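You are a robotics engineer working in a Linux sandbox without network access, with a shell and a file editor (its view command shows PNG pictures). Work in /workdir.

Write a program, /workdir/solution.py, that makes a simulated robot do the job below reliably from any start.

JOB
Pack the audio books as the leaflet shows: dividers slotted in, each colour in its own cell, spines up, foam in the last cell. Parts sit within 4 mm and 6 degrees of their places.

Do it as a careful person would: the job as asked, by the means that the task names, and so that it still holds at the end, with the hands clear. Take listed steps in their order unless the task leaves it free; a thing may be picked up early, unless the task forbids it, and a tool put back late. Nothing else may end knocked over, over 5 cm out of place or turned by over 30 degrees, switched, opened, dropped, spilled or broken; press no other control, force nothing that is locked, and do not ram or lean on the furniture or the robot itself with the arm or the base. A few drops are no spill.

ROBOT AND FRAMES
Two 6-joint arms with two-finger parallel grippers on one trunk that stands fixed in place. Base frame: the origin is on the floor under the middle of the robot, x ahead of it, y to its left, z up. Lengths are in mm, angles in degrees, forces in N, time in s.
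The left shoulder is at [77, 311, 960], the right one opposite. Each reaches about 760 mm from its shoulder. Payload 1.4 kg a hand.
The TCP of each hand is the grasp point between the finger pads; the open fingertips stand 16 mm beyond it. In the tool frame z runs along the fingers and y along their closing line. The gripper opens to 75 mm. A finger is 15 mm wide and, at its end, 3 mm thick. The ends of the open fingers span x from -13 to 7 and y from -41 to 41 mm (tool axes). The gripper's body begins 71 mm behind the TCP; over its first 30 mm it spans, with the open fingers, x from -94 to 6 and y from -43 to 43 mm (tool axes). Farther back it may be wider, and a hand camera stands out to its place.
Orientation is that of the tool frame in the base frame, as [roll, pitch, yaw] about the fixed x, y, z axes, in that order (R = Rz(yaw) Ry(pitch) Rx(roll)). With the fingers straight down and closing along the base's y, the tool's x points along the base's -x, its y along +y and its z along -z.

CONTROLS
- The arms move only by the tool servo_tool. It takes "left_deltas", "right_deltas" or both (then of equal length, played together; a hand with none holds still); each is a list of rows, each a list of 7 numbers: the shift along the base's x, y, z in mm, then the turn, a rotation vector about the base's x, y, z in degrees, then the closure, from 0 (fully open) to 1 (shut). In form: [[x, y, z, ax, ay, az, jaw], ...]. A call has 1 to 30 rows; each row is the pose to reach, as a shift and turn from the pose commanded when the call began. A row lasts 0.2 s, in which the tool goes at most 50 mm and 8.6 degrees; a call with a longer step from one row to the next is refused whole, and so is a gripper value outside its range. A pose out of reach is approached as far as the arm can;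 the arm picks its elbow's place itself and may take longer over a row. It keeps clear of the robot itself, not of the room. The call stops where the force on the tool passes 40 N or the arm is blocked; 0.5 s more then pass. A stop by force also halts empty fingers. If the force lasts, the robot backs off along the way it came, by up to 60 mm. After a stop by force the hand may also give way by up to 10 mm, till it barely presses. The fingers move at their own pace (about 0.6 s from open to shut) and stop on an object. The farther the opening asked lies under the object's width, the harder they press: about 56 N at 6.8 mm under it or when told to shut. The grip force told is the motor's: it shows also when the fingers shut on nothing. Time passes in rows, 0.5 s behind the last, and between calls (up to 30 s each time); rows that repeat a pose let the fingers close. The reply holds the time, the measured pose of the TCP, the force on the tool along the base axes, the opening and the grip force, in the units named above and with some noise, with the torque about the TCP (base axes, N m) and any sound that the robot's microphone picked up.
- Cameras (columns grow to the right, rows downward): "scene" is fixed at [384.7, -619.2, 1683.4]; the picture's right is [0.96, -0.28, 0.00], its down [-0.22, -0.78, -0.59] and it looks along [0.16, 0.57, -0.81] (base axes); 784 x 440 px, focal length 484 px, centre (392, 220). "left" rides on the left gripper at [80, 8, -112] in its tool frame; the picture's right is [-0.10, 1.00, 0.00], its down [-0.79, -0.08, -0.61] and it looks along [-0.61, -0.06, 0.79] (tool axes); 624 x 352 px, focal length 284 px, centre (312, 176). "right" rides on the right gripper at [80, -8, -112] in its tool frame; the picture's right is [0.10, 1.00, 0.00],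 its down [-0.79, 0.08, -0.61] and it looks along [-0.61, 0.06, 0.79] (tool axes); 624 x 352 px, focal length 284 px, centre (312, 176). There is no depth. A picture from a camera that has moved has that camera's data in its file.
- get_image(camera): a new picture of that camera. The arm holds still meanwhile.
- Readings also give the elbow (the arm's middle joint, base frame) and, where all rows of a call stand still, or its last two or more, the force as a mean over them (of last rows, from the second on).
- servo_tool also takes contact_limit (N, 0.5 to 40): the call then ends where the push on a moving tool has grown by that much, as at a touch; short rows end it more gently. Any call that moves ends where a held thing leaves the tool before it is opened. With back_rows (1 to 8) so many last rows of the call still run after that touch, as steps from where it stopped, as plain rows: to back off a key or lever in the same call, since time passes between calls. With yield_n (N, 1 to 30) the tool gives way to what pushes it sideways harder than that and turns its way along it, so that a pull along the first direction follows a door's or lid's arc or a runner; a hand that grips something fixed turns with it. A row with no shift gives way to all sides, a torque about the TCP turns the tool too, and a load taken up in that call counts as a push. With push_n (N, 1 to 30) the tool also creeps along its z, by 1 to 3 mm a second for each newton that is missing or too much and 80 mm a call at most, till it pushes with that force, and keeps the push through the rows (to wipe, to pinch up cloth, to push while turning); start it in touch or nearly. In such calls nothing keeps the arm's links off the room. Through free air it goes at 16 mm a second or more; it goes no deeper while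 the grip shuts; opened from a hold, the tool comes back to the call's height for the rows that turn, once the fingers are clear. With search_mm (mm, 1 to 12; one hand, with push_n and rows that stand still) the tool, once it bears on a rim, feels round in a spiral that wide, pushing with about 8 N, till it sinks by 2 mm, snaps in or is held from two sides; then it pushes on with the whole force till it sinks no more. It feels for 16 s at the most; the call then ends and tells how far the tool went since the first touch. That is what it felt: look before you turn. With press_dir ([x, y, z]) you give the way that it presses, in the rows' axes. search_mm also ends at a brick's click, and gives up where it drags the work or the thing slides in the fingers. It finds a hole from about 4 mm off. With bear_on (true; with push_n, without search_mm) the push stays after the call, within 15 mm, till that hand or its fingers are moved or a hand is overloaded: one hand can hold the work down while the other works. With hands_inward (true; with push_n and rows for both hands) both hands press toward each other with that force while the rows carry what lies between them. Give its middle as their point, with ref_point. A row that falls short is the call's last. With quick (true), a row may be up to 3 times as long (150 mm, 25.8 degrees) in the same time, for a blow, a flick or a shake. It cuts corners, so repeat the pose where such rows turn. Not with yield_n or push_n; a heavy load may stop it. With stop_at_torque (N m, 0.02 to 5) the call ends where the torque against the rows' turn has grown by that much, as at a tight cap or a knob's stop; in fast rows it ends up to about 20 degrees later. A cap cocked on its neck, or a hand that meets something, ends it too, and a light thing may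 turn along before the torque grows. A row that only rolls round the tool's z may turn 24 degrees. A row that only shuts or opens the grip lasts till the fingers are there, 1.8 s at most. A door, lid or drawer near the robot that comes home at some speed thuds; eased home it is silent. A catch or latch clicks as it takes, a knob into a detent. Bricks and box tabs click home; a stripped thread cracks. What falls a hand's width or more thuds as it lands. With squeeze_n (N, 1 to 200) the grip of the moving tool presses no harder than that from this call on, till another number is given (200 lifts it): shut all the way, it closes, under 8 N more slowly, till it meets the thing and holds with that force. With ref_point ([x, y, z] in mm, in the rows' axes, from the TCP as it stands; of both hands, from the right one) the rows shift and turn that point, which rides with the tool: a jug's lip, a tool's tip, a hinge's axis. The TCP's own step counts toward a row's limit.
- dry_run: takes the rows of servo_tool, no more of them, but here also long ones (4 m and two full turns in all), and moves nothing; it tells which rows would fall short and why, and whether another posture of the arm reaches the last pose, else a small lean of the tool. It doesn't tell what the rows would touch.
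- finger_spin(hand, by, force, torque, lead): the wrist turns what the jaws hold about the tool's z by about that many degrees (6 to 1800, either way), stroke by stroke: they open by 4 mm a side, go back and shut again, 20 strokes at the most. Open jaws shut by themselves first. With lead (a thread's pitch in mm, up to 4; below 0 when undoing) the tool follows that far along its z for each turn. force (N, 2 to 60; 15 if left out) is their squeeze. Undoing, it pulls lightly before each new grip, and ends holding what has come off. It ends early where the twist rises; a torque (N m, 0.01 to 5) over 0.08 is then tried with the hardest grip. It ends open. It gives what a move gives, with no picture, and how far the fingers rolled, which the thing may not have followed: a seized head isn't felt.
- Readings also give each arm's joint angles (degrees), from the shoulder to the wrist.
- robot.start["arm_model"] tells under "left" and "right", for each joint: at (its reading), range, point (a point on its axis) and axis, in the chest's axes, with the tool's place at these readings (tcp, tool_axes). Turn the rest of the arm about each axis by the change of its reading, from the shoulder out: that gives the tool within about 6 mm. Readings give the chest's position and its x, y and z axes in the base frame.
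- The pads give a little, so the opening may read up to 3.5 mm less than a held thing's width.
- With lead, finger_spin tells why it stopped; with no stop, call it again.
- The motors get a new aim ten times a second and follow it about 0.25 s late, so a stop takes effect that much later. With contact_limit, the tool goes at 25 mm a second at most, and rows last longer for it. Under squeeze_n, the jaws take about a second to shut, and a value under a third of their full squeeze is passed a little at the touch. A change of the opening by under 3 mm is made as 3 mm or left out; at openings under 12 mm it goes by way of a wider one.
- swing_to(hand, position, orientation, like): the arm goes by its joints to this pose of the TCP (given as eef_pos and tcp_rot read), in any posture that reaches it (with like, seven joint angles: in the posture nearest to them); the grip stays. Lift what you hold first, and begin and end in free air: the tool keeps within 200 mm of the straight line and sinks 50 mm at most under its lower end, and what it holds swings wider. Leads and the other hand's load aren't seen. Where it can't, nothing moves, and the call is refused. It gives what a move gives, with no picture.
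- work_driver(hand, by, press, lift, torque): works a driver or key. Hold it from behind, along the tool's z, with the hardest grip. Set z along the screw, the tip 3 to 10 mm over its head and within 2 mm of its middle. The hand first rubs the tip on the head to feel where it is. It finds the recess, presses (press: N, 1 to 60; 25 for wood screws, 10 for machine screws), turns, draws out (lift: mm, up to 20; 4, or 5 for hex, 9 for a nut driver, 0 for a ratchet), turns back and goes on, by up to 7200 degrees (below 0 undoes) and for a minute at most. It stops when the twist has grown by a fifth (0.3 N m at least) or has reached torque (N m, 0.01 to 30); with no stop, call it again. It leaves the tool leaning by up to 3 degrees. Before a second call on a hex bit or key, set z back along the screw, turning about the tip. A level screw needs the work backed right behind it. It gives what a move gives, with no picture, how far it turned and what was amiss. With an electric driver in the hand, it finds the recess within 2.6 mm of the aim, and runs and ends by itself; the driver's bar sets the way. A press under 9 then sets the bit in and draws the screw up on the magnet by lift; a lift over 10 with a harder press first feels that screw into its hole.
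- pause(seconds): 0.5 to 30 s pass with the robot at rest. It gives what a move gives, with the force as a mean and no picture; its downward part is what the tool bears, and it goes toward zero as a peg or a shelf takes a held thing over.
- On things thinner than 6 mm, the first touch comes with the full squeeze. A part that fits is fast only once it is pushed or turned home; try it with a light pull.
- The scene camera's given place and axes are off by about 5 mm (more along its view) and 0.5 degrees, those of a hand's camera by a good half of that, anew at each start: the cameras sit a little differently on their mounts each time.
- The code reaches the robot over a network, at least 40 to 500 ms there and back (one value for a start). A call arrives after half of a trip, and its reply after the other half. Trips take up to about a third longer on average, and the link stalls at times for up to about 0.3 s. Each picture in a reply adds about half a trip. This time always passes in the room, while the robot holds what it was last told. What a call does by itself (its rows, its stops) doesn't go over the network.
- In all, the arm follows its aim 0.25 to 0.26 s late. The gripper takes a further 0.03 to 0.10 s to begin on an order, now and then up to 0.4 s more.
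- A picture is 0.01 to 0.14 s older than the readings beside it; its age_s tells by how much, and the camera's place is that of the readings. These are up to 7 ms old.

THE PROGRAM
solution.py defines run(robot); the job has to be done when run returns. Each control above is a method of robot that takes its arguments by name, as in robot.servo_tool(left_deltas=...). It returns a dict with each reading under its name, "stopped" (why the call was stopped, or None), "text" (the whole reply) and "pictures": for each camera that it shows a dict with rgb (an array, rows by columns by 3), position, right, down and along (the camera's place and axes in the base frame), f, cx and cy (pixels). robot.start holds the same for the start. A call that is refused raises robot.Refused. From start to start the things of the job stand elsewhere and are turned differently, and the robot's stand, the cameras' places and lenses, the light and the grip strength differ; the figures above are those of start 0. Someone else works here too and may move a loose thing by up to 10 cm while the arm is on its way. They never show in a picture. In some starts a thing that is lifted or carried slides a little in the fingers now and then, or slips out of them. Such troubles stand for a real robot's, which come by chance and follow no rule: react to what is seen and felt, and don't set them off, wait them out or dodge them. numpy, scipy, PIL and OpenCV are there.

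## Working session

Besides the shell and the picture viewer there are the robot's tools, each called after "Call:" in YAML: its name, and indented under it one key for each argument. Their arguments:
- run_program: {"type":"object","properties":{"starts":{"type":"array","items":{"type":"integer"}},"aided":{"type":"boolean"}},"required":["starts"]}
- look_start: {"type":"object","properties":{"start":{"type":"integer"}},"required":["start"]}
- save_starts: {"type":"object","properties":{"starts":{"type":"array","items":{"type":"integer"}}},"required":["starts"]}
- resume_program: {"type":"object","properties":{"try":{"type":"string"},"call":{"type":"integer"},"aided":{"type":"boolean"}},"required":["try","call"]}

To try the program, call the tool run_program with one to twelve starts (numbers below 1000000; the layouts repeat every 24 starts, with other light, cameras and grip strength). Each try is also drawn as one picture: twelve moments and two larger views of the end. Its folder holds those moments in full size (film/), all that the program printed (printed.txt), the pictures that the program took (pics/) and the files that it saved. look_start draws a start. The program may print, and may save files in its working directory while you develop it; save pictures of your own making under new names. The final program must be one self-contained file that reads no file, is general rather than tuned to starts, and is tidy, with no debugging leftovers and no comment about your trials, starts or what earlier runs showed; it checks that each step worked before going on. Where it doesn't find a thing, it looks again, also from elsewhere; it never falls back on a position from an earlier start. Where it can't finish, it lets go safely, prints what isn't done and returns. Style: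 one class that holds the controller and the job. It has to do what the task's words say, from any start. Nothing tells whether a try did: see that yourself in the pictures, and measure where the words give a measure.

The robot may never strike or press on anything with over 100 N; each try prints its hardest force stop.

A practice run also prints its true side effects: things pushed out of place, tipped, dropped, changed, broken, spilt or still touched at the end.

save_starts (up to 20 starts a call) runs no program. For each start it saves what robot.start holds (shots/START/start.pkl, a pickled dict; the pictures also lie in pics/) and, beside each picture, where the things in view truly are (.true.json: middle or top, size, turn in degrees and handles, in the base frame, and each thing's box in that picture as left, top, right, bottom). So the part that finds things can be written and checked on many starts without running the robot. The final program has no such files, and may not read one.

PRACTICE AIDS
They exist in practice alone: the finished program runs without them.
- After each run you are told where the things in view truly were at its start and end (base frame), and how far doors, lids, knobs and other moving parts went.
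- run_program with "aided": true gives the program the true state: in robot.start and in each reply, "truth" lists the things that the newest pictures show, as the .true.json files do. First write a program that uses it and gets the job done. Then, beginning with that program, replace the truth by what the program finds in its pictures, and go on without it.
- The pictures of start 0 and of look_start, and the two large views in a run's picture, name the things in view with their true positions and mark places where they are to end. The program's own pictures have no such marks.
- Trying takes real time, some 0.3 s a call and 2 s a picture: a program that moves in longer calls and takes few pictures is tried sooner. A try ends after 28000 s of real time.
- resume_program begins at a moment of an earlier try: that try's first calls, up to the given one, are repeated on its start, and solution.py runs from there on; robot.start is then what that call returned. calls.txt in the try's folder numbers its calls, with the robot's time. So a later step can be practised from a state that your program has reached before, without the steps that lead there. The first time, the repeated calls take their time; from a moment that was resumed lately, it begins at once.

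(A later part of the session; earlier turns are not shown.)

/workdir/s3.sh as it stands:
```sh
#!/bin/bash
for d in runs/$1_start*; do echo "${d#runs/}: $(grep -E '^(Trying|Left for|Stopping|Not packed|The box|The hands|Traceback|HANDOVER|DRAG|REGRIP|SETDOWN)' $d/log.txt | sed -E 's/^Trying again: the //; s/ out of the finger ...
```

Call:
run_program:
  starts: [444,445,446,447,448,449,450,451,452,453,454,455]
  aided: true

```text
start 444: the program ran to its end; ended at 983 s after 525 calls; force stops 0; side effects: none; picture: runs/043_start444/film.png
truly, at the start (base frame, mm): cassette box middle [582.0, 74.0, 768.0], turned -94.0 degrees; comb divider middle [395.0, 442.0, 770.0], turned 0.0 degrees; cross divider middle [395.0, 482.0, 770.0], turned 0.0 degrees; cross divider middle [395.0, -282.0, 770.0], turned 0.0 degrees; cross divider middle [395.0, -322.0, 770.0], turned 0.0 degrees; boxed cassette middle [329.0, -155.0, 781.0], turned -90.0 degrees; boxed cassette middle [461.0, 395.0, 781.0], turned -90.0 degrees; boxed cassette middle [461.0, -235.0, 781.0], turned -90.0 degrees; boxed cassette middle [461.0, 355.0, 781.0], turned -90.0 degrees; boxed cassette middle [329.0, -195.0, 781.0], turned -90.0 degrees; boxed cassette middle [329.0, 395.0, 781.0], turned -90.0 degrees; boxed cassette middle [329.0, -235.0, 781.0], turned -90.0 degrees; boxed cassette middle [461.0, 315.0, 781.0], turned -90.0 degrees; boxed cassette middle [329.0, 355.0, 781.0], turned -90.0 degrees; boxed cassette middle [461.0, -155.0, 781.0], turned -90.0 degrees; boxed cassette middle [329.0, -115.0, 781.0], turned -90.0 degrees
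truly, at the end (base frame, mm): cassette box middle [407.0, 24.0, 768.0], turned -88.0 degrees; comb divider middle [409.0, 23.0, 773.0], turned -88.0 degrees; cross divider middle [406.0, 64.0, 773.0], turned 2.0 degrees; cross divider middle [407.0, 25.0, 773.0], turned 2.0 degrees; cross divider middle [409.0, -17.0, 773.0], turned 2.0 degrees; boxed cassette middle [462.0, 97.0, 784.0], turned -88.0 degrees; boxed cassette middle [464.0, 79.0, 784.0], turned -87.0 degrees; boxed cassette middle [465.0, 56.0, 784.0], turned -88.0 degrees; boxed cassette middle [465.0, 39.0, 784.0], turned -88.0 degrees; boxed cassette middle [466.0, 15.0, 784.0], turned -88.0 degrees; boxed cassette middle [468.0, -2.0, 784.0], turned -88.0 degrees; boxed cassette middle [469.0, -26.0, 784.0], turned -87.0 degrees; boxed cassette middle [469.0, -45.0, 784.0], turned -88.0 degrees; boxed cassette middle [349.0, 73.0, 784.0], turned -88.0 degrees; boxed cassette middle [346.0, 90.0, 784.0], turned -88.0 degrees; boxed cassette middle [349.0, 32.0, 784.0], turned -88.0 degrees

start 445: the program ran to its end; ended at 1104 s after 533 calls; force stops 0; side effects: none; picture: runs/043_start445/film.png
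truly, at the start (base frame, mm): cassette box middle [621.0, 90.0, 768.0], turned 93.0 degrees; comb divider middle [495.0, 442.0, 770.0], turned 0.0 degrees; cross divider middle [495.0, 482.0, 770.0], turned 0.0 degrees; cross divider middle [495.0, -282.0, 770.0], turned 0.0 degrees; cross divider middle [495.0, -322.0, 770.0], turned 0.0 degrees; boxed cassette middle [429.0, -155.0, 781.0], turned -90.0 degrees; boxed cassette middle [561.0, 395.0, 781.0], turned -90.0 degrees; boxed cassette middle [561.0, -235.0, 781.0], turned -90.0 degrees; boxed cassette middle [561.0, 355.0, 781.0], turned -90.0 degrees; boxed cassette middle [429.0, -195.0, 781.0], turned -90.0 degrees; boxed cassette middle [429.0, 395.0, 781.0], turned -90.0 degrees; boxed cassette middle [429.0, -235.0, 781.0], turned -90.0 degrees; boxed cassette middle [561.0, 315.0, 781.0], turned -90.0 degrees; boxed cassette middle [429.0, 355.0, 781.0], turned -90.0 degrees; boxed cassette middle [561.0, -155.0, 781.0], turned -90.0 degrees; boxed cassette middle [429.0, -115.0, 781.0], turned -90.0 degrees
truly, at the end (base frame, mm): cassette box middle [452.0, 21.0, 768.0], turned 91.0 degrees; comb divider middle [451.0, 22.0, 773.0], turned -89.0 degrees; cross divider middle [452.0, 22.0, 773.0], turned 1.0 degrees; cross divider middle [453.0, -20.0, 773.0], turned 1.0 degrees; boxed cassette middle [395.0, -50.0, 784.0], turned -89.0 degrees; boxed cassette middle [394.0, -31.0, 784.0], turned -89.0 degrees; boxed cassette middle [395.0, -11.0, 784.0], turned -89.0 degrees; boxed cassette middle [393.0, 10.0, 784.0], turned -89.0 degrees; boxed cassette middle [394.0, 31.0, 784.0], turned -89.0 degrees; boxed cassette middle [393.0, 50.0, 784.0], turned -89.0 degrees; boxed cassette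 middle [392.0, 72.0, 784.0], turned -89.0 degrees; boxed cassette middle [392.0, 91.0, 784.0], turned -89.0 degrees; boxed cassette middle [508.0, -29.0, 784.0], turned -89.0 degrees; boxed cassette middle [510.0, -48.0, 784.0], turned -89.0 degrees; boxed cassette middle [509.0, 13.0, 784.0], turned -89.0 degrees; boxed cassette middle [507.0, -7.0, 784.0], turned -89.0 degrees

start 446: the program ran to its end; ended at 1174 s after 610 calls; force stops 0; side effects: none; picture: runs/043_start446/film.png
truly, at the start (base frame, mm): cassette box middle [618.0, 27.0, 768.0], turned 28.0 degrees; comb divider middle [445.0, 392.0, 770.0], turned 0.0 degrees; cross divider middle [445.0, 432.0, 770.0], turned 0.0 degrees; cross divider middle [445.0, -332.0, 770.0], turned 0.0 degrees; cross divider middle [445.0, -372.0, 770.0], turned 0.0 degrees; boxed cassette middle [379.0, -205.0, 781.0], turned -90.0 degrees; boxed cassette middle [511.0, 345.0, 781.0], turned -90.0 degrees; boxed cassette middle [511.0, -285.0, 781.0], turned -90.0 degrees; boxed cassette middle [511.0, 305.0, 781.0], turned -90.0 degrees; boxed cassette middle [379.0, -245.0, 781.0], turned -90.0 degrees; boxed cassette middle [379.0, 345.0, 781.0], turned -90.0 degrees; boxed cassette middle [379.0, -285.0, 781.0], turned -90.0 degrees; boxed cassette middle [511.0, 265.0, 781.0], turned -90.0 degrees; boxed cassette middle [379.0, 305.0, 781.0], turned -90.0 degrees; boxed cassette middle [511.0, -205.0, 781.0], turned -90.0 degrees; boxed cassette middle [379.0, -165.0, 781.0], turned -90.0 degrees
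truly, at the end (base frame, mm): cassette box middle [410.0, -9.0, 768.0], turned 90.0 degrees; comb divider middle [408.0, -8.0, 773.0], turned -90.0 degrees; cross divider middle [409.0, 32.0, 773.0], turned 0.0 degrees; boxed cassette middle [351.0, -78.0, 784.0], turned -90.0 degrees; boxed cassette middle [350.0, -61.0, 784.0], turned -90.0 degrees; boxed cassette middle [351.0, -34.0, 784.0], turned -90.0 degrees; boxed cassette middle [350.0, -17.0, 784.0], turned -90.0 degrees; boxed cassette middle [350.0, 3.0, 784.0], turned -90.0 degrees; boxed cassette middle [351.0, 20.0, 784.0], turned -90.0 degrees; boxed cassette middle [351.0, 44.0, 784.0], turned -90.0 degrees; boxed cassette middle [353.0, 63.0, 784.0], turned -90.0 degrees; boxed cassette middle [464.0, -61.0, 784.0], turned -91.0 degrees; boxed cassette middle [465.0, -80.0, 784.0], turned -91.0 degrees; boxed cassette middle [467.0, -18.0, 784.0], turned -90.0 degrees; boxed cassette middle [468.0, -40.0, 784.0], turned -91.0 degrees; boxed cassette middle [467.0, 22.0, 784.0], turned -90.0 degrees

start 447: the program ran to its end; ended at 1150 s after 572 calls; force stops 0; side effects: none; picture: runs/043_start447/film.png
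truly, at the start (base frame, mm): cassette box middle [619.0, 56.0, 768.0], turned -81.0 degrees; comb divider middle [495.0, 442.0, 770.0], turned 0.0 degrees; cross divider middle [495.0, 482.0, 770.0], turned 0.0 degrees; cross divider middle [495.0, -282.0, 770.0], turned 0.0 degrees; cross divider middle [495.0, -322.0, 770.0], turned 0.0 degrees; boxed cassette middle [429.0, -155.0, 781.0], turned -90.0 degrees; boxed cassette middle [561.0, 395.0, 781.0], turned -90.0 degrees; boxed cassette middle [561.0, -235.0, 781.0], turned -90.0 degrees; boxed cassette middle [561.0, 355.0, 781.0], turned -90.0 degrees; boxed cassette middle [429.0, -195.0, 781.0], turned -90.0 degrees; boxed cassette middle [429.0, 395.0, 781.0], turned -90.0 degrees; boxed cassette middle [429.0, -235.0, 781.0], turned -90.0 degrees; boxed cassette middle [561.0, 315.0, 781.0], turned -90.0 degrees; boxed cassette middle [429.0, 355.0, 781.0], turned -90.0 degrees; boxed cassette middle [561.0, -155.0, 781.0], turned -90.0 degrees; boxed cassette middle [429.0, -115.0, 781.0], turned -90.0 degrees
truly, at the end (base frame, mm): cassette box middle [458.0, 25.0, 768.0], turned -89.0 degrees; comb divider middle [459.0, 25.0, 773.0], turned -89.0 degrees; cross divider middle [459.0, 25.0, 773.0], turned 1.0 degrees; cross divider middle [459.0, -15.0, 773.0], turned 1.0 degrees; boxed cassette middle [514.0, 96.0, 784.0], turned -89.0 degrees; boxed cassette middle [516.0, 78.0, 784.0], turned -89.0 degrees; boxed cassette middle [516.0, 56.0, 784.0], turned -89.0 degrees; boxed cassette middle [516.0, 38.0, 784.0], turned -89.0 degrees; boxed cassette middle [517.0, 13.0, 784.0], turned -89.0 degrees; boxed cassette middle [517.0, -4.0, 784.0], turned -89.0 degrees; boxed cassette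 middle [518.0, -24.0, 784.0], turned -89.0 degrees; boxed cassette middle [518.0, -41.0, 784.0], turned -89.0 degrees; boxed cassette middle [399.0, 75.0, 784.0], turned -89.0 degrees; boxed cassette middle [398.0, 94.0, 784.0], turned -89.0 degrees; boxed cassette middle [399.0, 35.0, 784.0], turned -90.0 degrees; boxed cassette middle [400.0, 54.0, 784.0], turned -89.0 degrees

start 448: the program ran to its end; ended at 1277 s after 629 calls; force stops 0; side effects: none; picture: runs/043_start448/film.png
truly, at the start (base frame, mm): cassette box middle [616.0, 43.0, 768.0], turned -87.0 degrees; comb divider middle [495.0, 442.0, 770.0], turned 0.0 degrees; cross divider middle [495.0, 482.0, 770.0], turned 0.0 degrees; cross divider middle [495.0, -282.0, 770.0], turned 0.0 degrees; cross divider middle [495.0, -322.0, 770.0], turned 0.0 degrees; boxed cassette middle [429.0, -155.0, 781.0], turned -90.0 degrees; boxed cassette middle [561.0, 395.0, 781.0], turned -90.0 degrees; boxed cassette middle [561.0, -235.0, 781.0], turned -90.0 degrees; boxed cassette middle [561.0, 355.0, 781.0], turned -90.0 degrees; boxed cassette middle [429.0, -195.0, 781.0], turned -90.0 degrees; boxed cassette middle [429.0, 395.0, 781.0], turned -90.0 degrees; boxed cassette middle [429.0, -235.0, 781.0], turned -90.0 degrees; boxed cassette middle [561.0, 315.0, 781.0], turned -90.0 degrees; boxed cassette middle [429.0, 355.0, 781.0], turned -90.0 degrees; boxed cassette middle [561.0, -155.0, 781.0], turned -90.0 degrees; boxed cassette middle [429.0, -115.0, 781.0], turned -90.0 degrees
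truly, at the end (base frame, mm): cassette box middle [457.0, 22.0, 768.0], turned -89.0 degrees; comb divider middle [458.0, 22.0, 773.0], turned -89.0 degrees; cross divider middle [457.0, 21.0, 773.0], turned 1.0 degrees; cross divider middle [458.0, -20.0, 773.0], turned 1.0 degrees; boxed cassette middle [513.0, 93.0, 784.0], turned -89.0 degrees; boxed cassette middle [514.0, 74.0, 784.0], turned -89.0 degrees; boxed cassette middle [516.0, 53.0, 784.0], turned -89.0 degrees; boxed cassette middle [516.0, 33.0, 784.0], turned -89.0 degrees; boxed cassette middle [515.0, 12.0, 784.0], turned -89.0 degrees; boxed cassette middle [515.0, -6.0, 784.0], turned -89.0 degrees; boxed cassette middle [515.0, -31.0, 784.0], turned -89.0 degrees; boxed cassette middle [516.0, -48.0, 784.0], turned -89.0 degrees; boxed cassette middle [399.0, 72.0, 784.0], turned -89.0 degrees; boxed cassette middle [397.0, 92.0, 784.0], turned -89.0 degrees; boxed cassette middle [398.0, 31.0, 784.0], turned -89.0 degrees; boxed cassette middle [401.0, 51.0, 784.0], turned -89.0 degrees

start 449: the program ran to its end; ended at 1035 s after 563 calls; force stops 0; side effects: none; picture: runs/043_start449/film.png
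truly, at the start (base frame, mm): cassette box middle [630.0, 28.0, 768.0], turned 167.0 degrees; comb divider middle [495.0, 392.0, 770.0], turned 0.0 degrees; cross divider middle [495.0, 432.0, 770.0], turned 0.0 degrees; cross divider middle [495.0, -332.0, 770.0], turned 0.0 degrees; cross divider middle [495.0, -372.0, 770.0], turned 0.0 degrees; boxed cassette middle [429.0, -205.0, 781.0], turned -90.0 degrees; boxed cassette middle [561.0, 345.0, 781.0], turned -90.0 degrees; boxed cassette middle [561.0, -285.0, 781.0], turned -90.0 degrees; boxed cassette middle [561.0, 305.0, 781.0], turned -90.0 degrees; boxed cassette middle [429.0, -245.0, 781.0], turned -90.0 degrees; boxed cassette middle [429.0, 345.0, 781.0], turned -90.0 degrees; boxed cassette middle [429.0, -285.0, 781.0], turned -90.0 degrees; boxed cassette middle [561.0, 265.0, 781.0], turned -90.0 degrees; boxed cassette middle [429.0, 305.0, 781.0], turned -90.0 degrees; boxed cassette middle [561.0, -205.0, 781.0], turned -90.0 degrees; boxed cassette middle [429.0, -165.0, 781.0], turned -90.0 degrees
truly, at the end (base frame, mm): cassette box middle [457.0, -6.0, 768.0], turned 88.0 degrees; comb divider middle [455.0, -6.0, 773.0], turned -92.0 degrees; cross divider middle [456.0, -6.0, 773.0], turned -2.0 degrees; cross divider middle [455.0, -46.0, 773.0], turned -2.0 degrees; boxed cassette middle [396.0, -74.0, 784.0], turned -92.0 degrees; boxed cassette middle [396.0, -56.0, 784.0], turned -92.0 degrees; boxed cassette middle [397.0, -34.0, 784.0], turned -92.0 degrees; boxed cassette middle [398.0, -17.0, 784.0], turned -92.0 degrees; boxed cassette middle [398.0, 8.0, 784.0], turned -92.0 degrees; boxed cassette middle [398.0, 27.0, 784.0], turned -92.0 degrees; boxed cassette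 middle [399.0, 49.0, 784.0], turned -92.0 degrees; boxed cassette middle [399.0, 67.0, 784.0], turned -92.0 degrees; boxed cassette middle [513.0, -59.0, 784.0], turned -92.0 degrees; boxed cassette middle [510.0, -76.0, 784.0], turned -92.0 degrees; boxed cassette middle [514.0, -21.0, 784.0], turned -92.0 degrees; boxed cassette middle [512.0, -38.0, 784.0], turned -92.0 degrees

start 450: the program ran to its end; ended at 1036 s after 543 calls; force stops 0; side effects: none; picture: runs/043_start450/film.png
truly, at the start (base frame, mm): cassette box middle [599.0, 6.0, 768.0], turned -100.0 degrees; comb divider middle [445.0, 392.0, 770.0], turned 0.0 degrees; cross divider middle [445.0, 432.0, 770.0], turned 0.0 degrees; cross divider middle [445.0, -332.0, 770.0], turned 0.0 degrees; cross divider middle [445.0, -372.0, 770.0], turned 0.0 degrees; boxed cassette middle [379.0, -205.0, 781.0], turned -90.0 degrees; boxed cassette middle [511.0, 345.0, 781.0], turned -90.0 degrees; boxed cassette middle [511.0, -285.0, 781.0], turned -90.0 degrees; boxed cassette middle [511.0, 305.0, 781.0], turned -90.0 degrees; boxed cassette middle [379.0, -245.0, 781.0], turned -90.0 degrees; boxed cassette middle [379.0, 345.0, 781.0], turned -90.0 degrees; boxed cassette middle [379.0, -285.0, 781.0], turned -90.0 degrees; boxed cassette middle [511.0, 265.0, 781.0], turned -90.0 degrees; boxed cassette middle [379.0, 305.0, 781.0], turned -90.0 degrees; boxed cassette middle [511.0, -205.0, 781.0], turned -90.0 degrees; boxed cassette middle [379.0, -165.0, 781.0], turned -90.0 degrees
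truly, at the end (base frame, mm): cassette box middle [410.0, -3.0, 768.0], turned -90.0 degrees; comb divider middle [411.0, -3.0, 773.0], turned -90.0 degrees; cross divider middle [411.0, -4.0, 773.0], turned 0.0 degrees; cross divider middle [410.0, -45.0, 773.0], turned 0.0 degrees; boxed cassette middle [467.0, 68.0, 784.0], turned -89.0 degrees; boxed cassette middle [469.0, 48.0, 784.0], turned -89.0 degrees; boxed cassette middle [469.0, 27.0, 784.0], turned -89.0 degrees; boxed cassette middle [469.0, 7.0, 784.0], turned -89.0 degrees; boxed cassette middle [470.0, -15.0, 784.0], turned -89.0 degrees; boxed cassette middle [469.0, -35.0, 784.0], turned -89.0 degrees; boxed cassette middle [470.0, -56.0, 784.0], turned -89.0 degrees; boxed cassette middle [470.0, -74.0, 784.0], turned -90.0 degrees; boxed cassette middle [354.0, 47.0, 784.0], turned -89.0 degrees; boxed cassette middle [351.0, 66.0, 784.0], turned -89.0 degrees; boxed cassette middle [353.0, 5.0, 784.0], turned -90.0 degrees; boxed cassette middle [352.0, 25.0, 784.0], turned -90.0 degrees

start 451: the program ran to its end; ended at 1322 s after 644 calls; force stops 0; side effects: none; picture: runs/043_start451/film.png
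truly, at the start (base frame, mm): cassette box middle [598.0, 53.0, 768.0], turned 79.0 degrees; comb divider middle [445.0, 442.0, 770.0], turned 0.0 degrees; cross divider middle [445.0, 482.0, 770.0], turned 0.0 degrees; cross divider middle [445.0, -282.0, 770.0], turned 0.0 degrees; cross divider middle [445.0, -322.0, 770.0], turned 0.0 degrees; boxed cassette middle [379.0, -155.0, 781.0], turned -90.0 degrees; boxed cassette middle [511.0, 395.0, 781.0], turned -90.0 degrees; boxed cassette middle [511.0, -235.0, 781.0], turned -90.0 degrees; boxed cassette middle [511.0, 355.0, 781.0], turned -90.0 degrees; boxed cassette middle [379.0, -195.0, 781.0], turned -90.0 degrees; boxed cassette middle [379.0, 395.0, 781.0], turned -90.0 degrees; boxed cassette middle [379.0, -235.0, 781.0], turned -90.0 degrees; boxed cassette middle [511.0, 315.0, 781.0], turned -90.0 degrees; boxed cassette middle [379.0, 355.0, 781.0], turned -90.0 degrees; boxed cassette middle [511.0, -155.0, 781.0], turned -90.0 degrees; boxed cassette middle [379.0, -115.0, 781.0], turned -90.0 degrees
truly, at the end (base frame, mm): cassette box middle [407.0, 21.0, 768.0], turned 91.0 degrees; comb divider middle [407.0, 20.0, 773.0], turned -89.0 degrees; cross divider middle [406.0, 61.0, 773.0], turned 1.0 degrees; cross divider middle [408.0, 20.0, 773.0], turned 1.0 degrees; boxed cassette middle [350.0, -50.0, 784.0], turned -89.0 degrees; boxed cassette middle [349.0, -31.0, 784.0], turned -89.0 degrees; boxed cassette middle [350.0, -10.0, 784.0], turned -89.0 degrees; boxed cassette middle [349.0, 7.0, 784.0], turned -90.0 degrees; boxed cassette middle [349.0, 33.0, 784.0], turned -89.0 degrees; boxed cassette middle [348.0, 50.0, 784.0], turned -89.0 degrees; boxed cassette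 middle [348.0, 70.0, 784.0], turned -89.0 degrees; boxed cassette middle [348.0, 87.0, 784.0], turned -89.0 degrees; boxed cassette middle [466.0, -29.0, 784.0], turned -89.0 degrees; boxed cassette middle [467.0, -46.0, 784.0], turned -89.0 degrees; boxed cassette middle [466.0, 8.0, 784.0], turned -89.0 degrees; boxed cassette middle [466.0, -9.0, 784.0], turned -89.0 degrees

start 452: the program ran to its end; ended at 1388 s after 620 calls; force stops 0; side effects: none; picture: runs/043_start452/film.png
truly, at the start (base frame, mm): cassette box middle [611.0, 52.0, 768.0], turned -90.0 degrees; comb divider middle [495.0, 442.0, 770.0], turned 0.0 degrees; cross divider middle [495.0, 482.0, 770.0], turned 0.0 degrees; cross divider middle [495.0, -282.0, 770.0], turned 0.0 degrees; cross divider middle [495.0, -322.0, 770.0], turned 0.0 degrees; boxed cassette middle [429.0, -155.0, 781.0], turned -90.0 degrees; boxed cassette middle [561.0, 395.0, 781.0], turned -90.0 degrees; boxed cassette middle [561.0, -235.0, 781.0], turned -90.0 degrees; boxed cassette middle [561.0, 355.0, 781.0], turned -90.0 degrees; boxed cassette middle [429.0, -195.0, 781.0], turned -90.0 degrees; boxed cassette middle [429.0, 395.0, 781.0], turned -90.0 degrees; boxed cassette middle [429.0, -235.0, 781.0], turned -90.0 degrees; boxed cassette middle [561.0, 315.0, 781.0], turned -90.0 degrees; boxed cassette middle [429.0, 355.0, 781.0], turned -90.0 degrees; boxed cassette middle [561.0, -155.0, 781.0], turned -90.0 degrees; boxed cassette middle [429.0, -115.0, 781.0], turned -90.0 degrees
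truly, at the end (base frame, mm): cassette box middle [454.0, 22.0, 768.0], turned -89.0 degrees; comb divider middle [455.0, 21.0, 773.0], turned -89.0 degrees; cross divider middle [454.0, 22.0, 773.0], turned 1.0 degrees; cross divider middle [455.0, -19.0, 773.0], turned 1.0 degrees; boxed cassette middle [511.0, 94.0, 784.0], turned -89.0 degrees; boxed cassette middle [511.0, 77.0, 784.0], turned -89.0 degrees; boxed cassette middle [511.0, 55.0, 784.0], turned -88.0 degrees; boxed cassette middle [512.0, 35.0, 784.0], turned -89.0 degrees; boxed cassette middle [512.0, 13.0, 784.0], turned -89.0 degrees; boxed cassette middle [512.0, -7.0, 784.0], turned -89.0 degrees; boxed cassette middle [514.0, -29.0, 784.0], turned -88.0 degrees; boxed cassette middle [513.0, -47.0, 784.0], turned -89.0 degrees; boxed cassette middle [397.0, 73.0, 784.0], turned -89.0 degrees; boxed cassette middle [394.0, 90.0, 784.0], turned -89.0 degrees; boxed cassette middle [395.0, 34.0, 784.0], turned -89.0 degrees; boxed cassette middle [395.0, 51.0, 784.0], turned -89.0 degrees

start 453: the program ran to its end; ended at 1093 s after 587 calls; force stops 0; side effects: none; picture: runs/043_start453/film.png
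truly, at the start (base frame, mm): cassette box middle [608.0, 68.0, 768.0], turned -168.0 degrees; comb divider middle [495.0, 442.0, 770.0], turned 0.0 degrees; cross divider middle [495.0, 482.0, 770.0], turned 0.0 degrees; cross divider middle [495.0, -282.0, 770.0], turned 0.0 degrees; cross divider middle [495.0, -322.0, 770.0], turned 0.0 degrees; boxed cassette middle [429.0, -155.0, 781.0], turned -90.0 degrees; boxed cassette middle [561.0, 395.0, 781.0], turned -90.0 degrees; boxed cassette middle [561.0, -235.0, 781.0], turned -90.0 degrees; boxed cassette middle [561.0, 355.0, 781.0], turned -90.0 degrees; boxed cassette middle [429.0, -195.0, 781.0], turned -90.0 degrees; boxed cassette middle [429.0, 395.0, 781.0], turned -90.0 degrees; boxed cassette middle [429.0, -235.0, 781.0], turned -90.0 degrees; boxed cassette middle [561.0, 315.0, 781.0], turned -90.0 degrees; boxed cassette middle [429.0, 355.0, 781.0], turned -90.0 degrees; boxed cassette middle [561.0, -155.0, 781.0], turned -90.0 degrees; boxed cassette middle [429.0, -115.0, 781.0], turned -90.0 degrees
truly, at the end (base frame, mm): cassette box middle [450.0, 24.0, 768.0], turned -89.0 degrees; comb divider middle [451.0, 24.0, 773.0], turned -89.0 degrees; cross divider middle [451.0, 24.0, 773.0], turned 1.0 degrees; cross divider middle [452.0, -17.0, 773.0], turned 1.0 degrees; boxed cassette middle [506.0, 96.0, 784.0], turned -89.0 degrees; boxed cassette middle [508.0, 77.0, 784.0], turned -89.0 degrees; boxed cassette middle [509.0, 55.0, 784.0], turned -89.0 degrees; boxed cassette middle [508.0, 36.0, 784.0], turned -89.0 degrees; boxed cassette middle [508.0, 15.0, 784.0], turned -89.0 degrees; boxed cassette middle [510.0, -5.0, 784.0], turned -89.0 degrees; boxed cassette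 middle [510.0, -26.0, 784.0], turned -89.0 degrees; boxed cassette middle [509.0, -45.0, 784.0], turned -89.0 degrees; boxed cassette middle [392.0, 75.0, 784.0], turned -90.0 degrees; boxed cassette middle [390.0, 93.0, 784.0], turned -90.0 degrees; boxed cassette middle [393.0, 33.0, 784.0], turned -89.0 degrees; boxed cassette middle [393.0, 54.0, 784.0], turned -89.0 degrees

start 454: the program ran to its end; ended at 1092 s after 536 calls; force stops 0; side effects: none; picture: runs/043_start454/film.png
truly, at the start (base frame, mm): cassette box middle [601.0, 18.0, 768.0], turned -109.0 degrees; comb divider middle [495.0, 392.0, 770.0], turned 0.0 degrees; cross divider middle [495.0, 432.0, 770.0], turned 0.0 degrees; cross divider middle [495.0, -332.0, 770.0], turned 0.0 degrees; cross divider middle [495.0, -372.0, 770.0], turned 0.0 degrees; boxed cassette middle [429.0, -205.0, 781.0], turned -90.0 degrees; boxed cassette middle [561.0, 345.0, 781.0], turned -90.0 degrees; boxed cassette middle [561.0, -285.0, 781.0], turned -90.0 degrees; boxed cassette middle [561.0, 305.0, 781.0], turned -90.0 degrees; boxed cassette middle [429.0, -245.0, 781.0], turned -90.0 degrees; boxed cassette middle [429.0, 345.0, 781.0], turned -90.0 degrees; boxed cassette middle [429.0, -285.0, 781.0], turned -90.0 degrees; boxed cassette middle [561.0, 265.0, 781.0], turned -90.0 degrees; boxed cassette middle [429.0, 305.0, 781.0], turned -90.0 degrees; boxed cassette middle [561.0, -205.0, 781.0], turned -90.0 degrees; boxed cassette middle [429.0, -165.0, 781.0], turned -90.0 degrees
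truly, at the end (base frame, mm): cassette box middle [451.0, -1.0, 768.0], turned -90.0 degrees; comb divider middle [452.0, -2.0, 773.0], turned -90.0 degrees; cross divider middle [452.0, -1.0, 773.0], turned 0.0 degrees; cross divider middle [452.0, -43.0, 773.0], turned 0.0 degrees; boxed cassette middle [510.0, 69.0, 784.0], turned -90.0 degrees; boxed cassette middle [510.0, 51.0, 784.0], turned -90.0 degrees; boxed cassette middle [510.0, 29.0, 784.0], turned -90.0 degrees; boxed cassette middle [510.0, 11.0, 784.0], turned -90.0 degrees; boxed cassette middle [510.0, -13.0, 784.0], turned -90.0 degrees; boxed cassette middle [509.0, -32.0, 784.0], turned -91.0 degrees; boxed cassette middle [510.0, -54.0, 784.0], turned -90.0 degrees; boxed cassette middle [509.0, -72.0, 784.0], turned -90.0 degrees; boxed cassette middle [394.0, 49.0, 784.0], turned -90.0 degrees; boxed cassette middle [393.0, 68.0, 784.0], turned -91.0 degrees; boxed cassette middle [393.0, 9.0, 784.0], turned -91.0 degrees; boxed cassette middle [394.0, 29.0, 784.0], turned -90.0 degrees

start 455: the program ran to its end; ended at 1214 s after 582 calls; force stops 0; side effects: none; picture: runs/043_start455/film.png
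truly, at the start (base frame, mm): cassette box middle [671.0, 73.0, 768.0], turned -77.0 degrees; comb divider middle [495.0, 442.0, 770.0], turned 0.0 degrees; cross divider middle [495.0, 482.0, 770.0], turned 0.0 degrees; cross divider middle [495.0, -282.0, 770.0], turned 0.0 degrees; cross divider middle [495.0, -322.0, 770.0], turned 0.0 degrees; boxed cassette middle [429.0, -155.0, 781.0], turned -90.0 degrees; boxed cassette middle [561.0, 395.0, 781.0], turned -90.0 degrees; boxed cassette middle [561.0, -235.0, 781.0], turned -90.0 degrees; boxed cassette middle [561.0, 355.0, 781.0], turned -90.0 degrees; boxed cassette middle [429.0, -195.0, 781.0], turned -90.0 degrees; boxed cassette middle [429.0, 395.0, 781.0], turned -90.0 degrees; boxed cassette middle [429.0, -235.0, 781.0], turned -90.0 degrees; boxed cassette middle [561.0, 315.0, 781.0], turned -90.0 degrees; boxed cassette middle [429.0, 355.0, 781.0], turned -90.0 degrees; boxed cassette middle [561.0, -155.0, 781.0], turned -90.0 degrees; boxed cassette middle [429.0, -115.0, 781.0], turned -90.0 degrees
truly, at the end (base frame, mm): cassette box middle [454.0, 24.0, 768.0], turned -89.0 degrees; comb divider middle [455.0, 24.0, 773.0], turned -88.0 degrees; cross divider middle [454.0, 65.0, 773.0], turned 1.0 degrees; cross divider middle [455.0, 23.0, 773.0], turned 1.0 degrees; cross divider middle [456.0, -18.0, 773.0], turned 1.0 degrees; boxed cassette middle [509.0, 96.0, 784.0], turned -89.0 degrees; boxed cassette middle [512.0, 79.0, 784.0], turned -89.0 degrees; boxed cassette middle [510.0, 54.0, 784.0], turned -88.0 degrees; boxed cassette middle [512.0, 35.0, 784.0], turned -89.0 degrees; boxed cassette middle [514.0, 14.0, 784.0], turned -89.0 degrees; boxed cassette middle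 [514.0, -7.0, 784.0], turned -89.0 degrees; boxed cassette middle [513.0, -28.0, 784.0], turned -88.0 degrees; boxed cassette middle [513.0, -46.0, 784.0], turned -89.0 degrees; boxed cassette middle [395.0, 73.0, 784.0], turned -88.0 degrees; boxed cassette middle [395.0, 92.0, 784.0], turned -88.0 degrees; boxed cassette middle [396.0, 31.0, 784.0], turned -89.0 degrees
```

```bash
cd /workdir; ./s3.sh 043; tail -1 runs/043_start444/truth.txt | cut -c1-500
```

```text
043_start444: OK;
043_start445: OK;
043_start446: box isn't where it was;2 green slipped;foam isn't where it was;OK;
043_start447: blue slipped;OK;
043_start448: cross divider isn't where it was;red slipped;white slipped;orange slipped;OK;
043_start449: OK;
043_start450: OK;
043_start451: 3 left rack isn't where it was;Left for later: the left rack isn't where it was;2 left rack isn't where it was;foam isn't where it was;OK;
043_start452: red slipped;orange slipped;purple slipped;SETDOWN foam;OK;
043_start453: SETDOWN foam;OK;
043_start454: OK;
043_start455: cross divider isn't where it was;green slipped;SETDOWN foam;OK;
(524, 'right', [{'name': 'cassette box', 'centre': [407.0, 24.0, 768.0], 'size': [181.0, 250.0, 57.0], 'yaw': -88.0, 'tilt': 0, 'foot_top_z': [740.0, 797.0]}, {'name': 'comb divider', 'centre': [409.0, 23.0, 773.0], 'size': [167.0, 3.0, 48.0], 'yaw': -88.0, 'tilt': 0, 'foot_top_z': [749.0, 797.0]}, {'name': 'cross divider', 'centre': [406.0, 64.0, 773.0], 'size': [235.0, 3.0, 48.0], 'yaw': 2.0, 'tilt': 0, 'foot_top_z': [749.0, 797.0]}, {'name': 'cross divider', 'centre': [407.0, 25.0, 773.0], 's
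```

```bash
cd /workdir; cat > t34.py <<'E'
import numpy as np,sys,glob,ast
def inbox(T):
    b=[t for t in T if t['name']=='cassette box']
    if not b: return None
    b=b[0];a=np.radians((b['yaw']+180)%180-90);out=[]
    for t in T:
        z=complex(*(np.array(t['centre'][:2])-b['centre'][:2]))*np.exp(-1j*a)
        if t is not b and abs(z.real)<120 and abs(z.imag)<90 and t['centre'][2]<786: out.append((t['name'],z))
    return out
def load(d): return [ast.literal_eval(l) for l in open(d+'/truth.txt')]
if __name__=='__main__':
  for d in sys.argv[1:]:
    last=None
    for n,cam,T in load(d):
        o=inbox(T)
        if o is None: continue
        for nm,z in o:
            key=(nm[:5],int(np.sign(z.real)) if nm[0] in'bf' else 0,int(np.floor(z.imag/20.5)) if nm[0] in 'bf' else int(round(z.imag/41)))
            last=last or {}
            h=last.setdefault(key,[])
            if not h or abs(h[-1][1]-z)>1.3: h.append((n,z))
    print(d)
    for k,h in last.items(): print('  ',k,' '.join(f'#{n}:{z.real:.1f},{z.imag:.1f}' for n,z in h))
E
python3 t34.py runs/043_start446; grep -nE "INSPECT|Trying" runs/043_start446/log.txt | cut -c1-110 | head -16
```

```text
runs/043_start446
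   ('comb ', 0, 0) #95:-1.0,-1.0 #353:0.0,0.0 #431:-2.0,0.0
   ('cross', 0, 1) #121:-1.0,41.0
   ('cross', 0, 0) #148:-1.0,1.0
   ('cross', 0, -1) #174:0.0,-41.0 #456:-1.0,-40.0 #507:0.0,-41.0
   ('boxed', -1, -3) #200:-60.0,-51.0
   ('boxed', -1, -4) #229:-59.0,-69.0
   ('boxed', -1, -1) #250:-60.0,-9.0
   ('boxed', -1, -2) #279:-59.0,-30.0 #330:-59.0,-25.0
   ('boxed', -1, 1) #300:-58.0,31.0 #330:-59.0,29.0
   ('boxed', -1, 0) #330:-60.0,12.0
   ('boxed', -1, 3) #353:-57.0,71.0
   ('boxed', -1, 2) #381:-59.0,53.0
   ('boxed', 1, -3) #434:54.0,-54.0 #456:54.0,-51.0
   ('boxed', 1, -4) #463:55.0,-71.0
   ('boxed', 1, -1) #487:57.0,-9.0
51:Trying again: the box isn't where it was
104:INSPECT comb divider m=0.74 [ 1.3 -0.5  0.1 -0.3 -0.1  0.1] True #100
143:INSPECT cross divider m=0.77 [-0.   0.2 -0.3 -3.4  0.1 -0.2] True #126
187:INSPECT cross divider m=0.62 [ 0.1  0.6  1.9  0.3 -0.5 -0.1] True #153
230:INSPECT cross divider m=0.68 [ 0.1  0.7  2.4  1.   0.1 -0. ] True #179
269:INSPECT red cassette m=0.82 [-0.5  0.   0.4  0.9 -0.3 -0.4] True #205
308:INSPECT red cassette m=0.95 [-0.1  0.9  1.4 -0.1  0.1 -0. ] True #230
346:INSPECT yellow cassette m=0.89 [-0.1  0.4  1.2  0.9 -0.  -0.2] True #255
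384:INSPECT yellow cassette m=0.97 [0.2 0.6 0.6 0.6 0.1 0.1] True #280
422:INSPECT blue cassette m=0.88 [ 0.7  0.2  1.1  1.7  0.  -0.3] True #305
463:INSPECT blue cassette m=0.83 [-0.4  0.7  0.9 -1.1 -0.4 -0.1] True #331
504:INSPECT white cassette m=0.84 [ 1.3  0.6  1.3  1.4 -0.1  0.1] True #358
541:INSPECT white cassette m=0.96 [-0.1  0.3  0.9 -0.1  0.1  0.2] True #382
547:Trying again: the green cassette slipped out of the fingers
561:Trying again: the green cassette slipped out of the fingers
608:INSPECT green cassette m=0.65 [ 0.7 -0.2  0.1  1.4  0.6  0.6] True #439
```

```bash
cd /workdir; python3 - <<'E'
from t34 import *
for n,cam,T in load('runs/043_start446'):
    if 296<n<340:
        b=[t for t in T if t['name']=='cassette box']
        print(n,cam,b and (b[0]['centre'],b[0]['yaw']),[(t['centre'],t['tilt']) for t in T if t['name'][0]=='b' and abs(t['centre'][1]+9)<45 and t['centre'][0]<400])
E
sed -n '423,463p' runs/043_start446/log.txt | grep -v "^      " | cut -c1-140
```

```text
297 right ([410.0, -9.0, 768.0], 90.0) [([351.0, -39.0, 784.0], 0), ([350.0, -18.0, 784.0], 0), ([350.0, 17.0, 807.0], 1)]
298 left ([410.0, -9.0, 768.0], 90.0) [([351.0, -39.0, 784.0], 0), ([350.0, -18.0, 784.0], 0), ([350.0, 17.0, 807.0], 1)]
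300 right ([410.0, -9.0, 768.0], 90.0) [([351.0, -39.0, 784.0], 0), ([350.0, -18.0, 784.0], 0), ([352.0, 22.0, 785.0], 1)]
301 left ([410.0, -9.0, 768.0], 90.0) [([351.0, -39.0, 784.0], 0), ([350.0, -18.0, 784.0], 0), ([352.0, 22.0, 785.0], 1)]
304 right ([410.0, -9.0, 768.0], 90.0) [([351.0, -39.0, 784.0], 0), ([350.0, -18.0, 784.0], 0), ([352.0, 22.0, 784.0], 0)]
305 left ([410.0, -9.0, 768.0], 90.0) [([351.0, -39.0, 784.0], 0), ([350.0, -18.0, 784.0], 0), ([352.0, 22.0, 784.0], 0)]
308 right ([410.0, -9.0, 768.0], 90.0) [([351.0, -39.0, 784.0], 0), ([350.0, -18.0, 784.0], 0), ([352.0, 22.0, 784.0], 0)]
314 left ([410.0, -9.0, 768.0], 90.0) [([351.0, -39.0, 784.0], 0), ([350.0, -18.0, 784.0], 0), ([350.0, 4.0, 889.0], 9), ([352.0, 22.0, 784.0], 0)]
315 right ([410.0, -9.0, 768.0], 90.0) [([351.0, -39.0, 784.0], 0), ([350.0, -18.0, 784.0], 0), ([350.0, 4.0, 889.0], 9), ([352.0, 22.0, 784.0], 0)]
320 left ([410.0, -9.0, 768.0], 90.0) [([351.0, -39.0, 784.0], 0), ([350.0, -18.0, 784.0], 0), ([351.0, 5.0, 825.0], 8), ([352.0, 22.0, 784.0], 0)]
321 right ([410.0, -9.0, 768.0], 90.0) [([351.0, -39.0, 784.0], 0), ([350.0, -18.0, 784.0], 0), ([351.0, 5.0, 825.0], 8), ([352.0, 22.0, 784.0], 0)]
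323 left ([410.0, -9.0, 768.0], 90.0) [([351.0, -39.0, 784.0], 0), ([350.0, -18.0, 784.0], 0), ([350.0, 6.0, 808.0], 1), ([352.0, 23.0, 784.0], 0)]
324 right ([410.0, -9.0, 768.0], 90.0) [([351.0, -39.0, 784.0], 0), ([350.0, -18.0, 784.0], 0), ([350.0, 6.0, 808.0], 1), ([352.0, 23.0, 784.0], 0)]
326 left ([410.0, -9.0, 768.0], 90.0) [([351.0, -39.0, 784.0], 0), ([350.0, -18.0, 784.0], 0), ([350.0, 2.0, 797.0], 1), ([352.0, 23.0, 784.0], 0)]
327 right ([410.0, -9.0, 768.0], 90.0) [([351.0, -39.0, 784.0], 0), ([350.0, -18.0, 784.0], 0), ([350.0, 2.0, 797.0], 1), ([352.0, 23.0, 784.0], 0)]
330 left ([410.0, -9.0, 768.0], 90.0) [([351.0, -34.0, 784.0], 0), ([350.0, -17.0, 784.0], 0), ([350.0, 3.0, 784.0], 0), ([351.0, 20.0, 784.0], 0)]
331 right ([410.0, -9.0, 768.0], 90.0) [([351.0, -34.0, 784.0], 0), ([350.0, -17.0, 784.0], 0), ([350.0, 3.0, 784.0], 0), ([351.0, 20.0, 784.0], 0)]
334 left ([410.0, -9.0, 768.0], 90.0) [([351.0, -34.0, 784.0], 0), ([350.0, -17.0, 784.0], 0), ([350.0, 3.0, 784.0], 0), ([351.0, 20.0, 784.0], 0)]
GRIP blue cassette right at=[ 0.   0.  68.5] tilt=5 lean=0 roll=0 open=36 serves=True cost=5 #305
   closed 16.3
   glide [ -83.1 -237.7  122.9] [  25.9 -235.9  123.2] #312
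   seen [-107.4   11.9  107.5] [  0.3  12.6 124.4] in hand [ -1.1   0.4  71.7  -0.  176.5  -0.3] #315
   settle [-107.6   10.1   83.3] [ 0.4 10.4 98.5] #318
   glide [-107.2   12.9   44.3] [ 0.8 13.3 59.8] #319
   seen [-106.5   12.    42.5] [ 1.4 12.5 58.2] in hand [ -1.1   0.4  74.1  -0.  176.9  -0.2] #321
   glide [-112.7   13.7   32.1] [-3.7 13.3 33.8] #322
   seen [-112.8   14.3   31.6] [-3.8 13.9 33. ] in hand [ -1.3   0.3  74.9  -0.  176.7  -0.2] #324
   glide [-112.8    9.7   21.2] [-3.8  9.7 21.1] #325
   seen [-112.8    9.6   20.8] [-3.8  9.7 21.1] in hand [ -1.3   0.3  74.8  -0.1 176.8  -0.2] #327
INSPECT blue cassette m=0.83 [-0.4  0.7  0.9 -1.1 -0.4 -0.1] True #331
```

```bash
cd /workdir && ls && cat src/g_put.py
```

```text
an1.py
an2.py
an3.py
brief.py
build.sh
cal0.py
cal1.py
cal2.py
cal3.py
cal4.py
cal5.py
crop.py
e1.py
ed.py
ex10.py
ex11.py
ex12.py
ex13.py
ex2.py
ex3.py
ex4.py
ex5.py
ex6.py
ex7.py
ex8.py
ex9.py
exlib.py
fin.py
geo0.py
kin.py
lint.py
mont.py
offl.py
packer.py
pics
plot.py
rect.py
rep.py
runs
s3.sh
shots
sol_keep.py
solution.py
src
src_v1
src_v2
src_v3
src_v4
src_v5
src_v6
start0
summ.sh
summ2.sh
t1.py
t10.py
t11.py
t12.py
t13.py
t14.py
t15.py
t16.py
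t17.py
t18.py
t19.py
t2.py
t20.py
t21.py
t22.py
t23.py
t24.py
t25.py
t26.py
t27.py
t28.py
t29.py
t3.py
t30.py
t31.py
t32.py
t33.py
t34.py
t4.py
t5.py
t6.py
t7.py
t8.py
t9.py
tol.py
top.py
tr1.txt
v
vis.py
    # ------------------------------------------------------------ putting parts in

    def goal(self, part, arm=None):
        """A part's place in the box. The comb's x axis points away from the hand that packs it."""
        turn = -90 * (arm or self.arms[0]).side if part.kind == "comb" else 0
        return pose((*part.spot, FLOOR), (0, 0, turn))

    def way_in(self, part, arm):
        """The poses in the box that a part goes through.

        It comes slanting, so that its near lower corner enters first. Then that corner is
        drawn against the near side and the part is levelled, which brings the far corner in.
        """
        half, rim, tall = SIZES[part.kind][0] / 2, RIM - FLOOR, SIZES["cassette"][2]
        upper, lower = part.lanes

        def at(inward, aside, height, slant):
            return self.goal(part, arm) @ pose((inward - half, aside, height), (0, -slant, 0)) @ pose((half, 0, 0))

        if part.kind in DIVIDERS:
            slant = np.degrees(9 / half)
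            return Record(over=at(1, 0, rim + 30, slant), aim=at(1, 0, rim + 4, slant), across=0.5,
                          corner=[at(1, 0, rim - 9, slant)],
                          level=[at(-1.5, 0, rim - 9, slant), at(-1.5, 0, rim - 13, 0)])
        return Record(over=at(5, upper, tall + 34, 8), aim=at(5, upper, tall + 5, 8), across=1.0,
                      corner=[at(5, upper, tall - 5, 8), at(5, lower, rim + 6, 8), at(5, lower, rim - 12, 8)],
                      level=[at(-4, lower, rim - 12, 8), at(-4, lower, rim - 24, 0)])

    def hand_for(self, part, place):
        """The hand's pose that brings the part it holds to this place in the box."""
        return self.frame(self.box) @ place @ self.relative(part.parent, part)

    def depths(self, part):
        """How far the near and the far end of a part's lower edge are below the box's rim."""
        half = SIZES[part.kind][0] / 2
        return RIM - apply(self.relative(part, self.box), [(-half, 0, 0), (half, 0, 0)])[:, 2]

    def views_of_box(self, arm):
        """Measures the box from the side and with the working hand's camera, and returns both views."""
        self.loosen(self.box, STANDING * 0.5)
        side, own = self.snap(self.other(arm).camera), self.snap(arm.camera)
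        self.check(side, self.box)
        self.fit(own, self.family(self.box))
        return side, own

    def watch(self, part, slide=2.0):
        """Measures the box and the part in the hand, with the hand's own camera and from the side."""
        for view in self.views_of_box(part.parent)[::-1]:
            self.measure_load(part, view, slide)
            slide = 0

    def measure_load(self, part, view, slide=1.0):
        """Fits a held part, which may have slid between the fingers by about this much."""
        hand = self.relative(part.parent, part)
        across = np.abs(hand[:3, 1])
        play = np.r_[1.02 - across, 0.03 + 0.8 * across]
        self.loosen(part, slide * play, hand[:3, 3])
        match = self.fit(view, [part])
        return match if match >= MATCH else self.fit_loosely(view, [part], [(part, 8 * play, hand[:3, 3])])

    def put_in(self, part):
        arm, divider = part.parent, part.kind in DIVIDERS
        way = self.way_in(part, arm)

        def follow(places, pace=4.0):
            self.glide(arm, [self.hand_for(part, place) for place in places], pace)

        def corner():
            return apply(self.relative(part, arm), (-SIZES[part.kind][0] / 2, 0, 0))

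        self.stand_by(self.other(arm), part)
        # A cross divider passes the cassettes askew, as it would be out of reach if it fell between their rows.
        passing = part.kind == "cross" and abs(self.relative(arm, self.box)[1, 3]) > 200
        self.travel(arm, self.hand_for(part, way.over), askew=-25 * arm.side * passing)
        self.stand_by(self.other(arm), part)
        self.watch(part)
        if not self.well_held(part):
            raise Trouble(f"the {part.name} has slid between the fingers")
        self.settle(arm, self.hand_for(part, way.aim), way.across, 1.5, corner())
        follow(way.corner)
        if self.depths(part)[0] < 4.5:
            self.wiggle(arm, corner(), 3, 0, 7)
        self.watch(part, slide=1.0)
        if self.depths(part)[0] < 4:
            raise Trouble(f"the {part.name} caught on the rim")
        follow(way.level, pace=3)
        self.watch(part, slide=1.0)
        if divider and self.depths(part).min() < 6:
            self.wiggle(arm, corner(), 1, 1.2, 6)
            self.watch(part, slide=1.0)
        if self.depths(part).min() < (5 if divider else 14):
            raise Trouble(f"the far end of the {part.name} doesn't go in")
        self.lower(part)

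    def lower(self, part):
        """Lowers a part as far as the fingers have room, and works it free where it catches."""
        arm, place = part.parent, self.goal(part, part.parent) @ pose((0, 0, 1))
        tips = apply(place @ self.relative(arm, part), hand_hulls(0)[0])[:, 2].min()
        if part.kind not in DIVIDERS:
            hemmed = any(other.kind not in DIVIDERS and self.sits(other)
                         and np.all(np.abs(other.spot - part.spot) < 35) for other in self.parts)
            level = FLOOR + SIZES["cassette"][2] if hemmed else RIM
            place = moved(place, (0, 0, max(level + 3 - tips, 0)))
        for _ in range(3):
            if self.glide(arm, [self.hand_for(part, place)]) < 4:
                break
            self.wiggle(arm, np.zeros(3), 2.5, 0.5, 6)
        self.watch(part, slide=1.0)
        if RIM - place[2, 3] - self.depths(part).min() > 14:
            raise Trouble(f"the {part.name} doesn't go down")

    def let_go(self, part):
        arm = part.parent
        self.reset(part, self.box, self.goal(part, arm), np.zeros(6))
        self.set_jaws(arm, SIZES[part.kind][1] + 13)
        self.rise(arm, 60)
        self.inspect(part, arm)

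    def inspect(self, part, arm):
        """Measures how a part sits in the box. One whose end rests on the rim is lost."""
        goal, half = self.goal(part, arm), SIZES[part.kind][0] / 2
        self.reset(part, self.box, goal, (1, 1, 2.5, 1.5, 1.5, 0.4))
        side, own = self.views_of_box(arm)
        seated = [self.fit(view, [part], least=np.inf) for view in (side, own)]
        kept, tilted = (self.mean.copy(), self.covariance.copy()), []
        for end in (-1, 1):
            turn = (0, end * np.degrees(np.arcsin((RIM - FLOOR) / 2 / half)), 0)
            self.reset(part, self.box, goal @ pose((end * half, 0, 0), turn) @ pose((-end * half, 0, 0)),
                       (4, 1, 3, 1.5, 3, 0.4))
            tilted.append(self.fit(side, [part], least=np.inf))
        part.place, (self.mean, self.covariance), part.match = goal, kept, np.fmax(*seated)
        if not part.match > 0.3 or np.fmax(*tilted) > max(seated[0], 0.35) + 0.12:
            self.lose(part)

    def sits(self, part):
        """Whether a part is in its place, whichever of its ends points where. A cassette may be on either side."""
        if part.lost or part.spot is None or part.parent in self.arms:
            return False
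        place, middle = self.relative(part, self.box), (0, 0, SIZES[part.kind][2] / 2)
        miss = np.abs(apply(place, middle) - middle - (*part.cell, FLOOR)) - (0, 9.4 * (part.kind == "cassette"), 0)
        turn = (inverse(self.goal(part)) @ place)[:3, :3]
        return min(abs(turn[0, 0]), turn[2, 2]) > np.cos(np.radians(7)) and np.all(np.abs(miss) < (4, 3.8, 5.5))

    def press(self, part, arm):
        """Pushes on the top of a part with the shut fingers."""
        for along, tilt in SPOTS[part.kind]:
            top = hand_pose((along / 2, 0, SIZES[part.kind][2] + finger_drop(tilt)), 0, tilt)
            hand = self.frame(self.box) @ self.goal(part, arm) @ top
            if self.reaches(arm, moved(hand, (0, 0, 45))):
                break
        self.travel(arm, moved(hand, (0, 0, 45)), 4)
        self.settle(arm, moved(hand, (0, 0, 28)), 1.5, 3)
        self.glide(arm, [moved(hand, (0, 0, -8))], pace=3)
        self.rise(arm, 60)
        self.inspect(part, arm)
```

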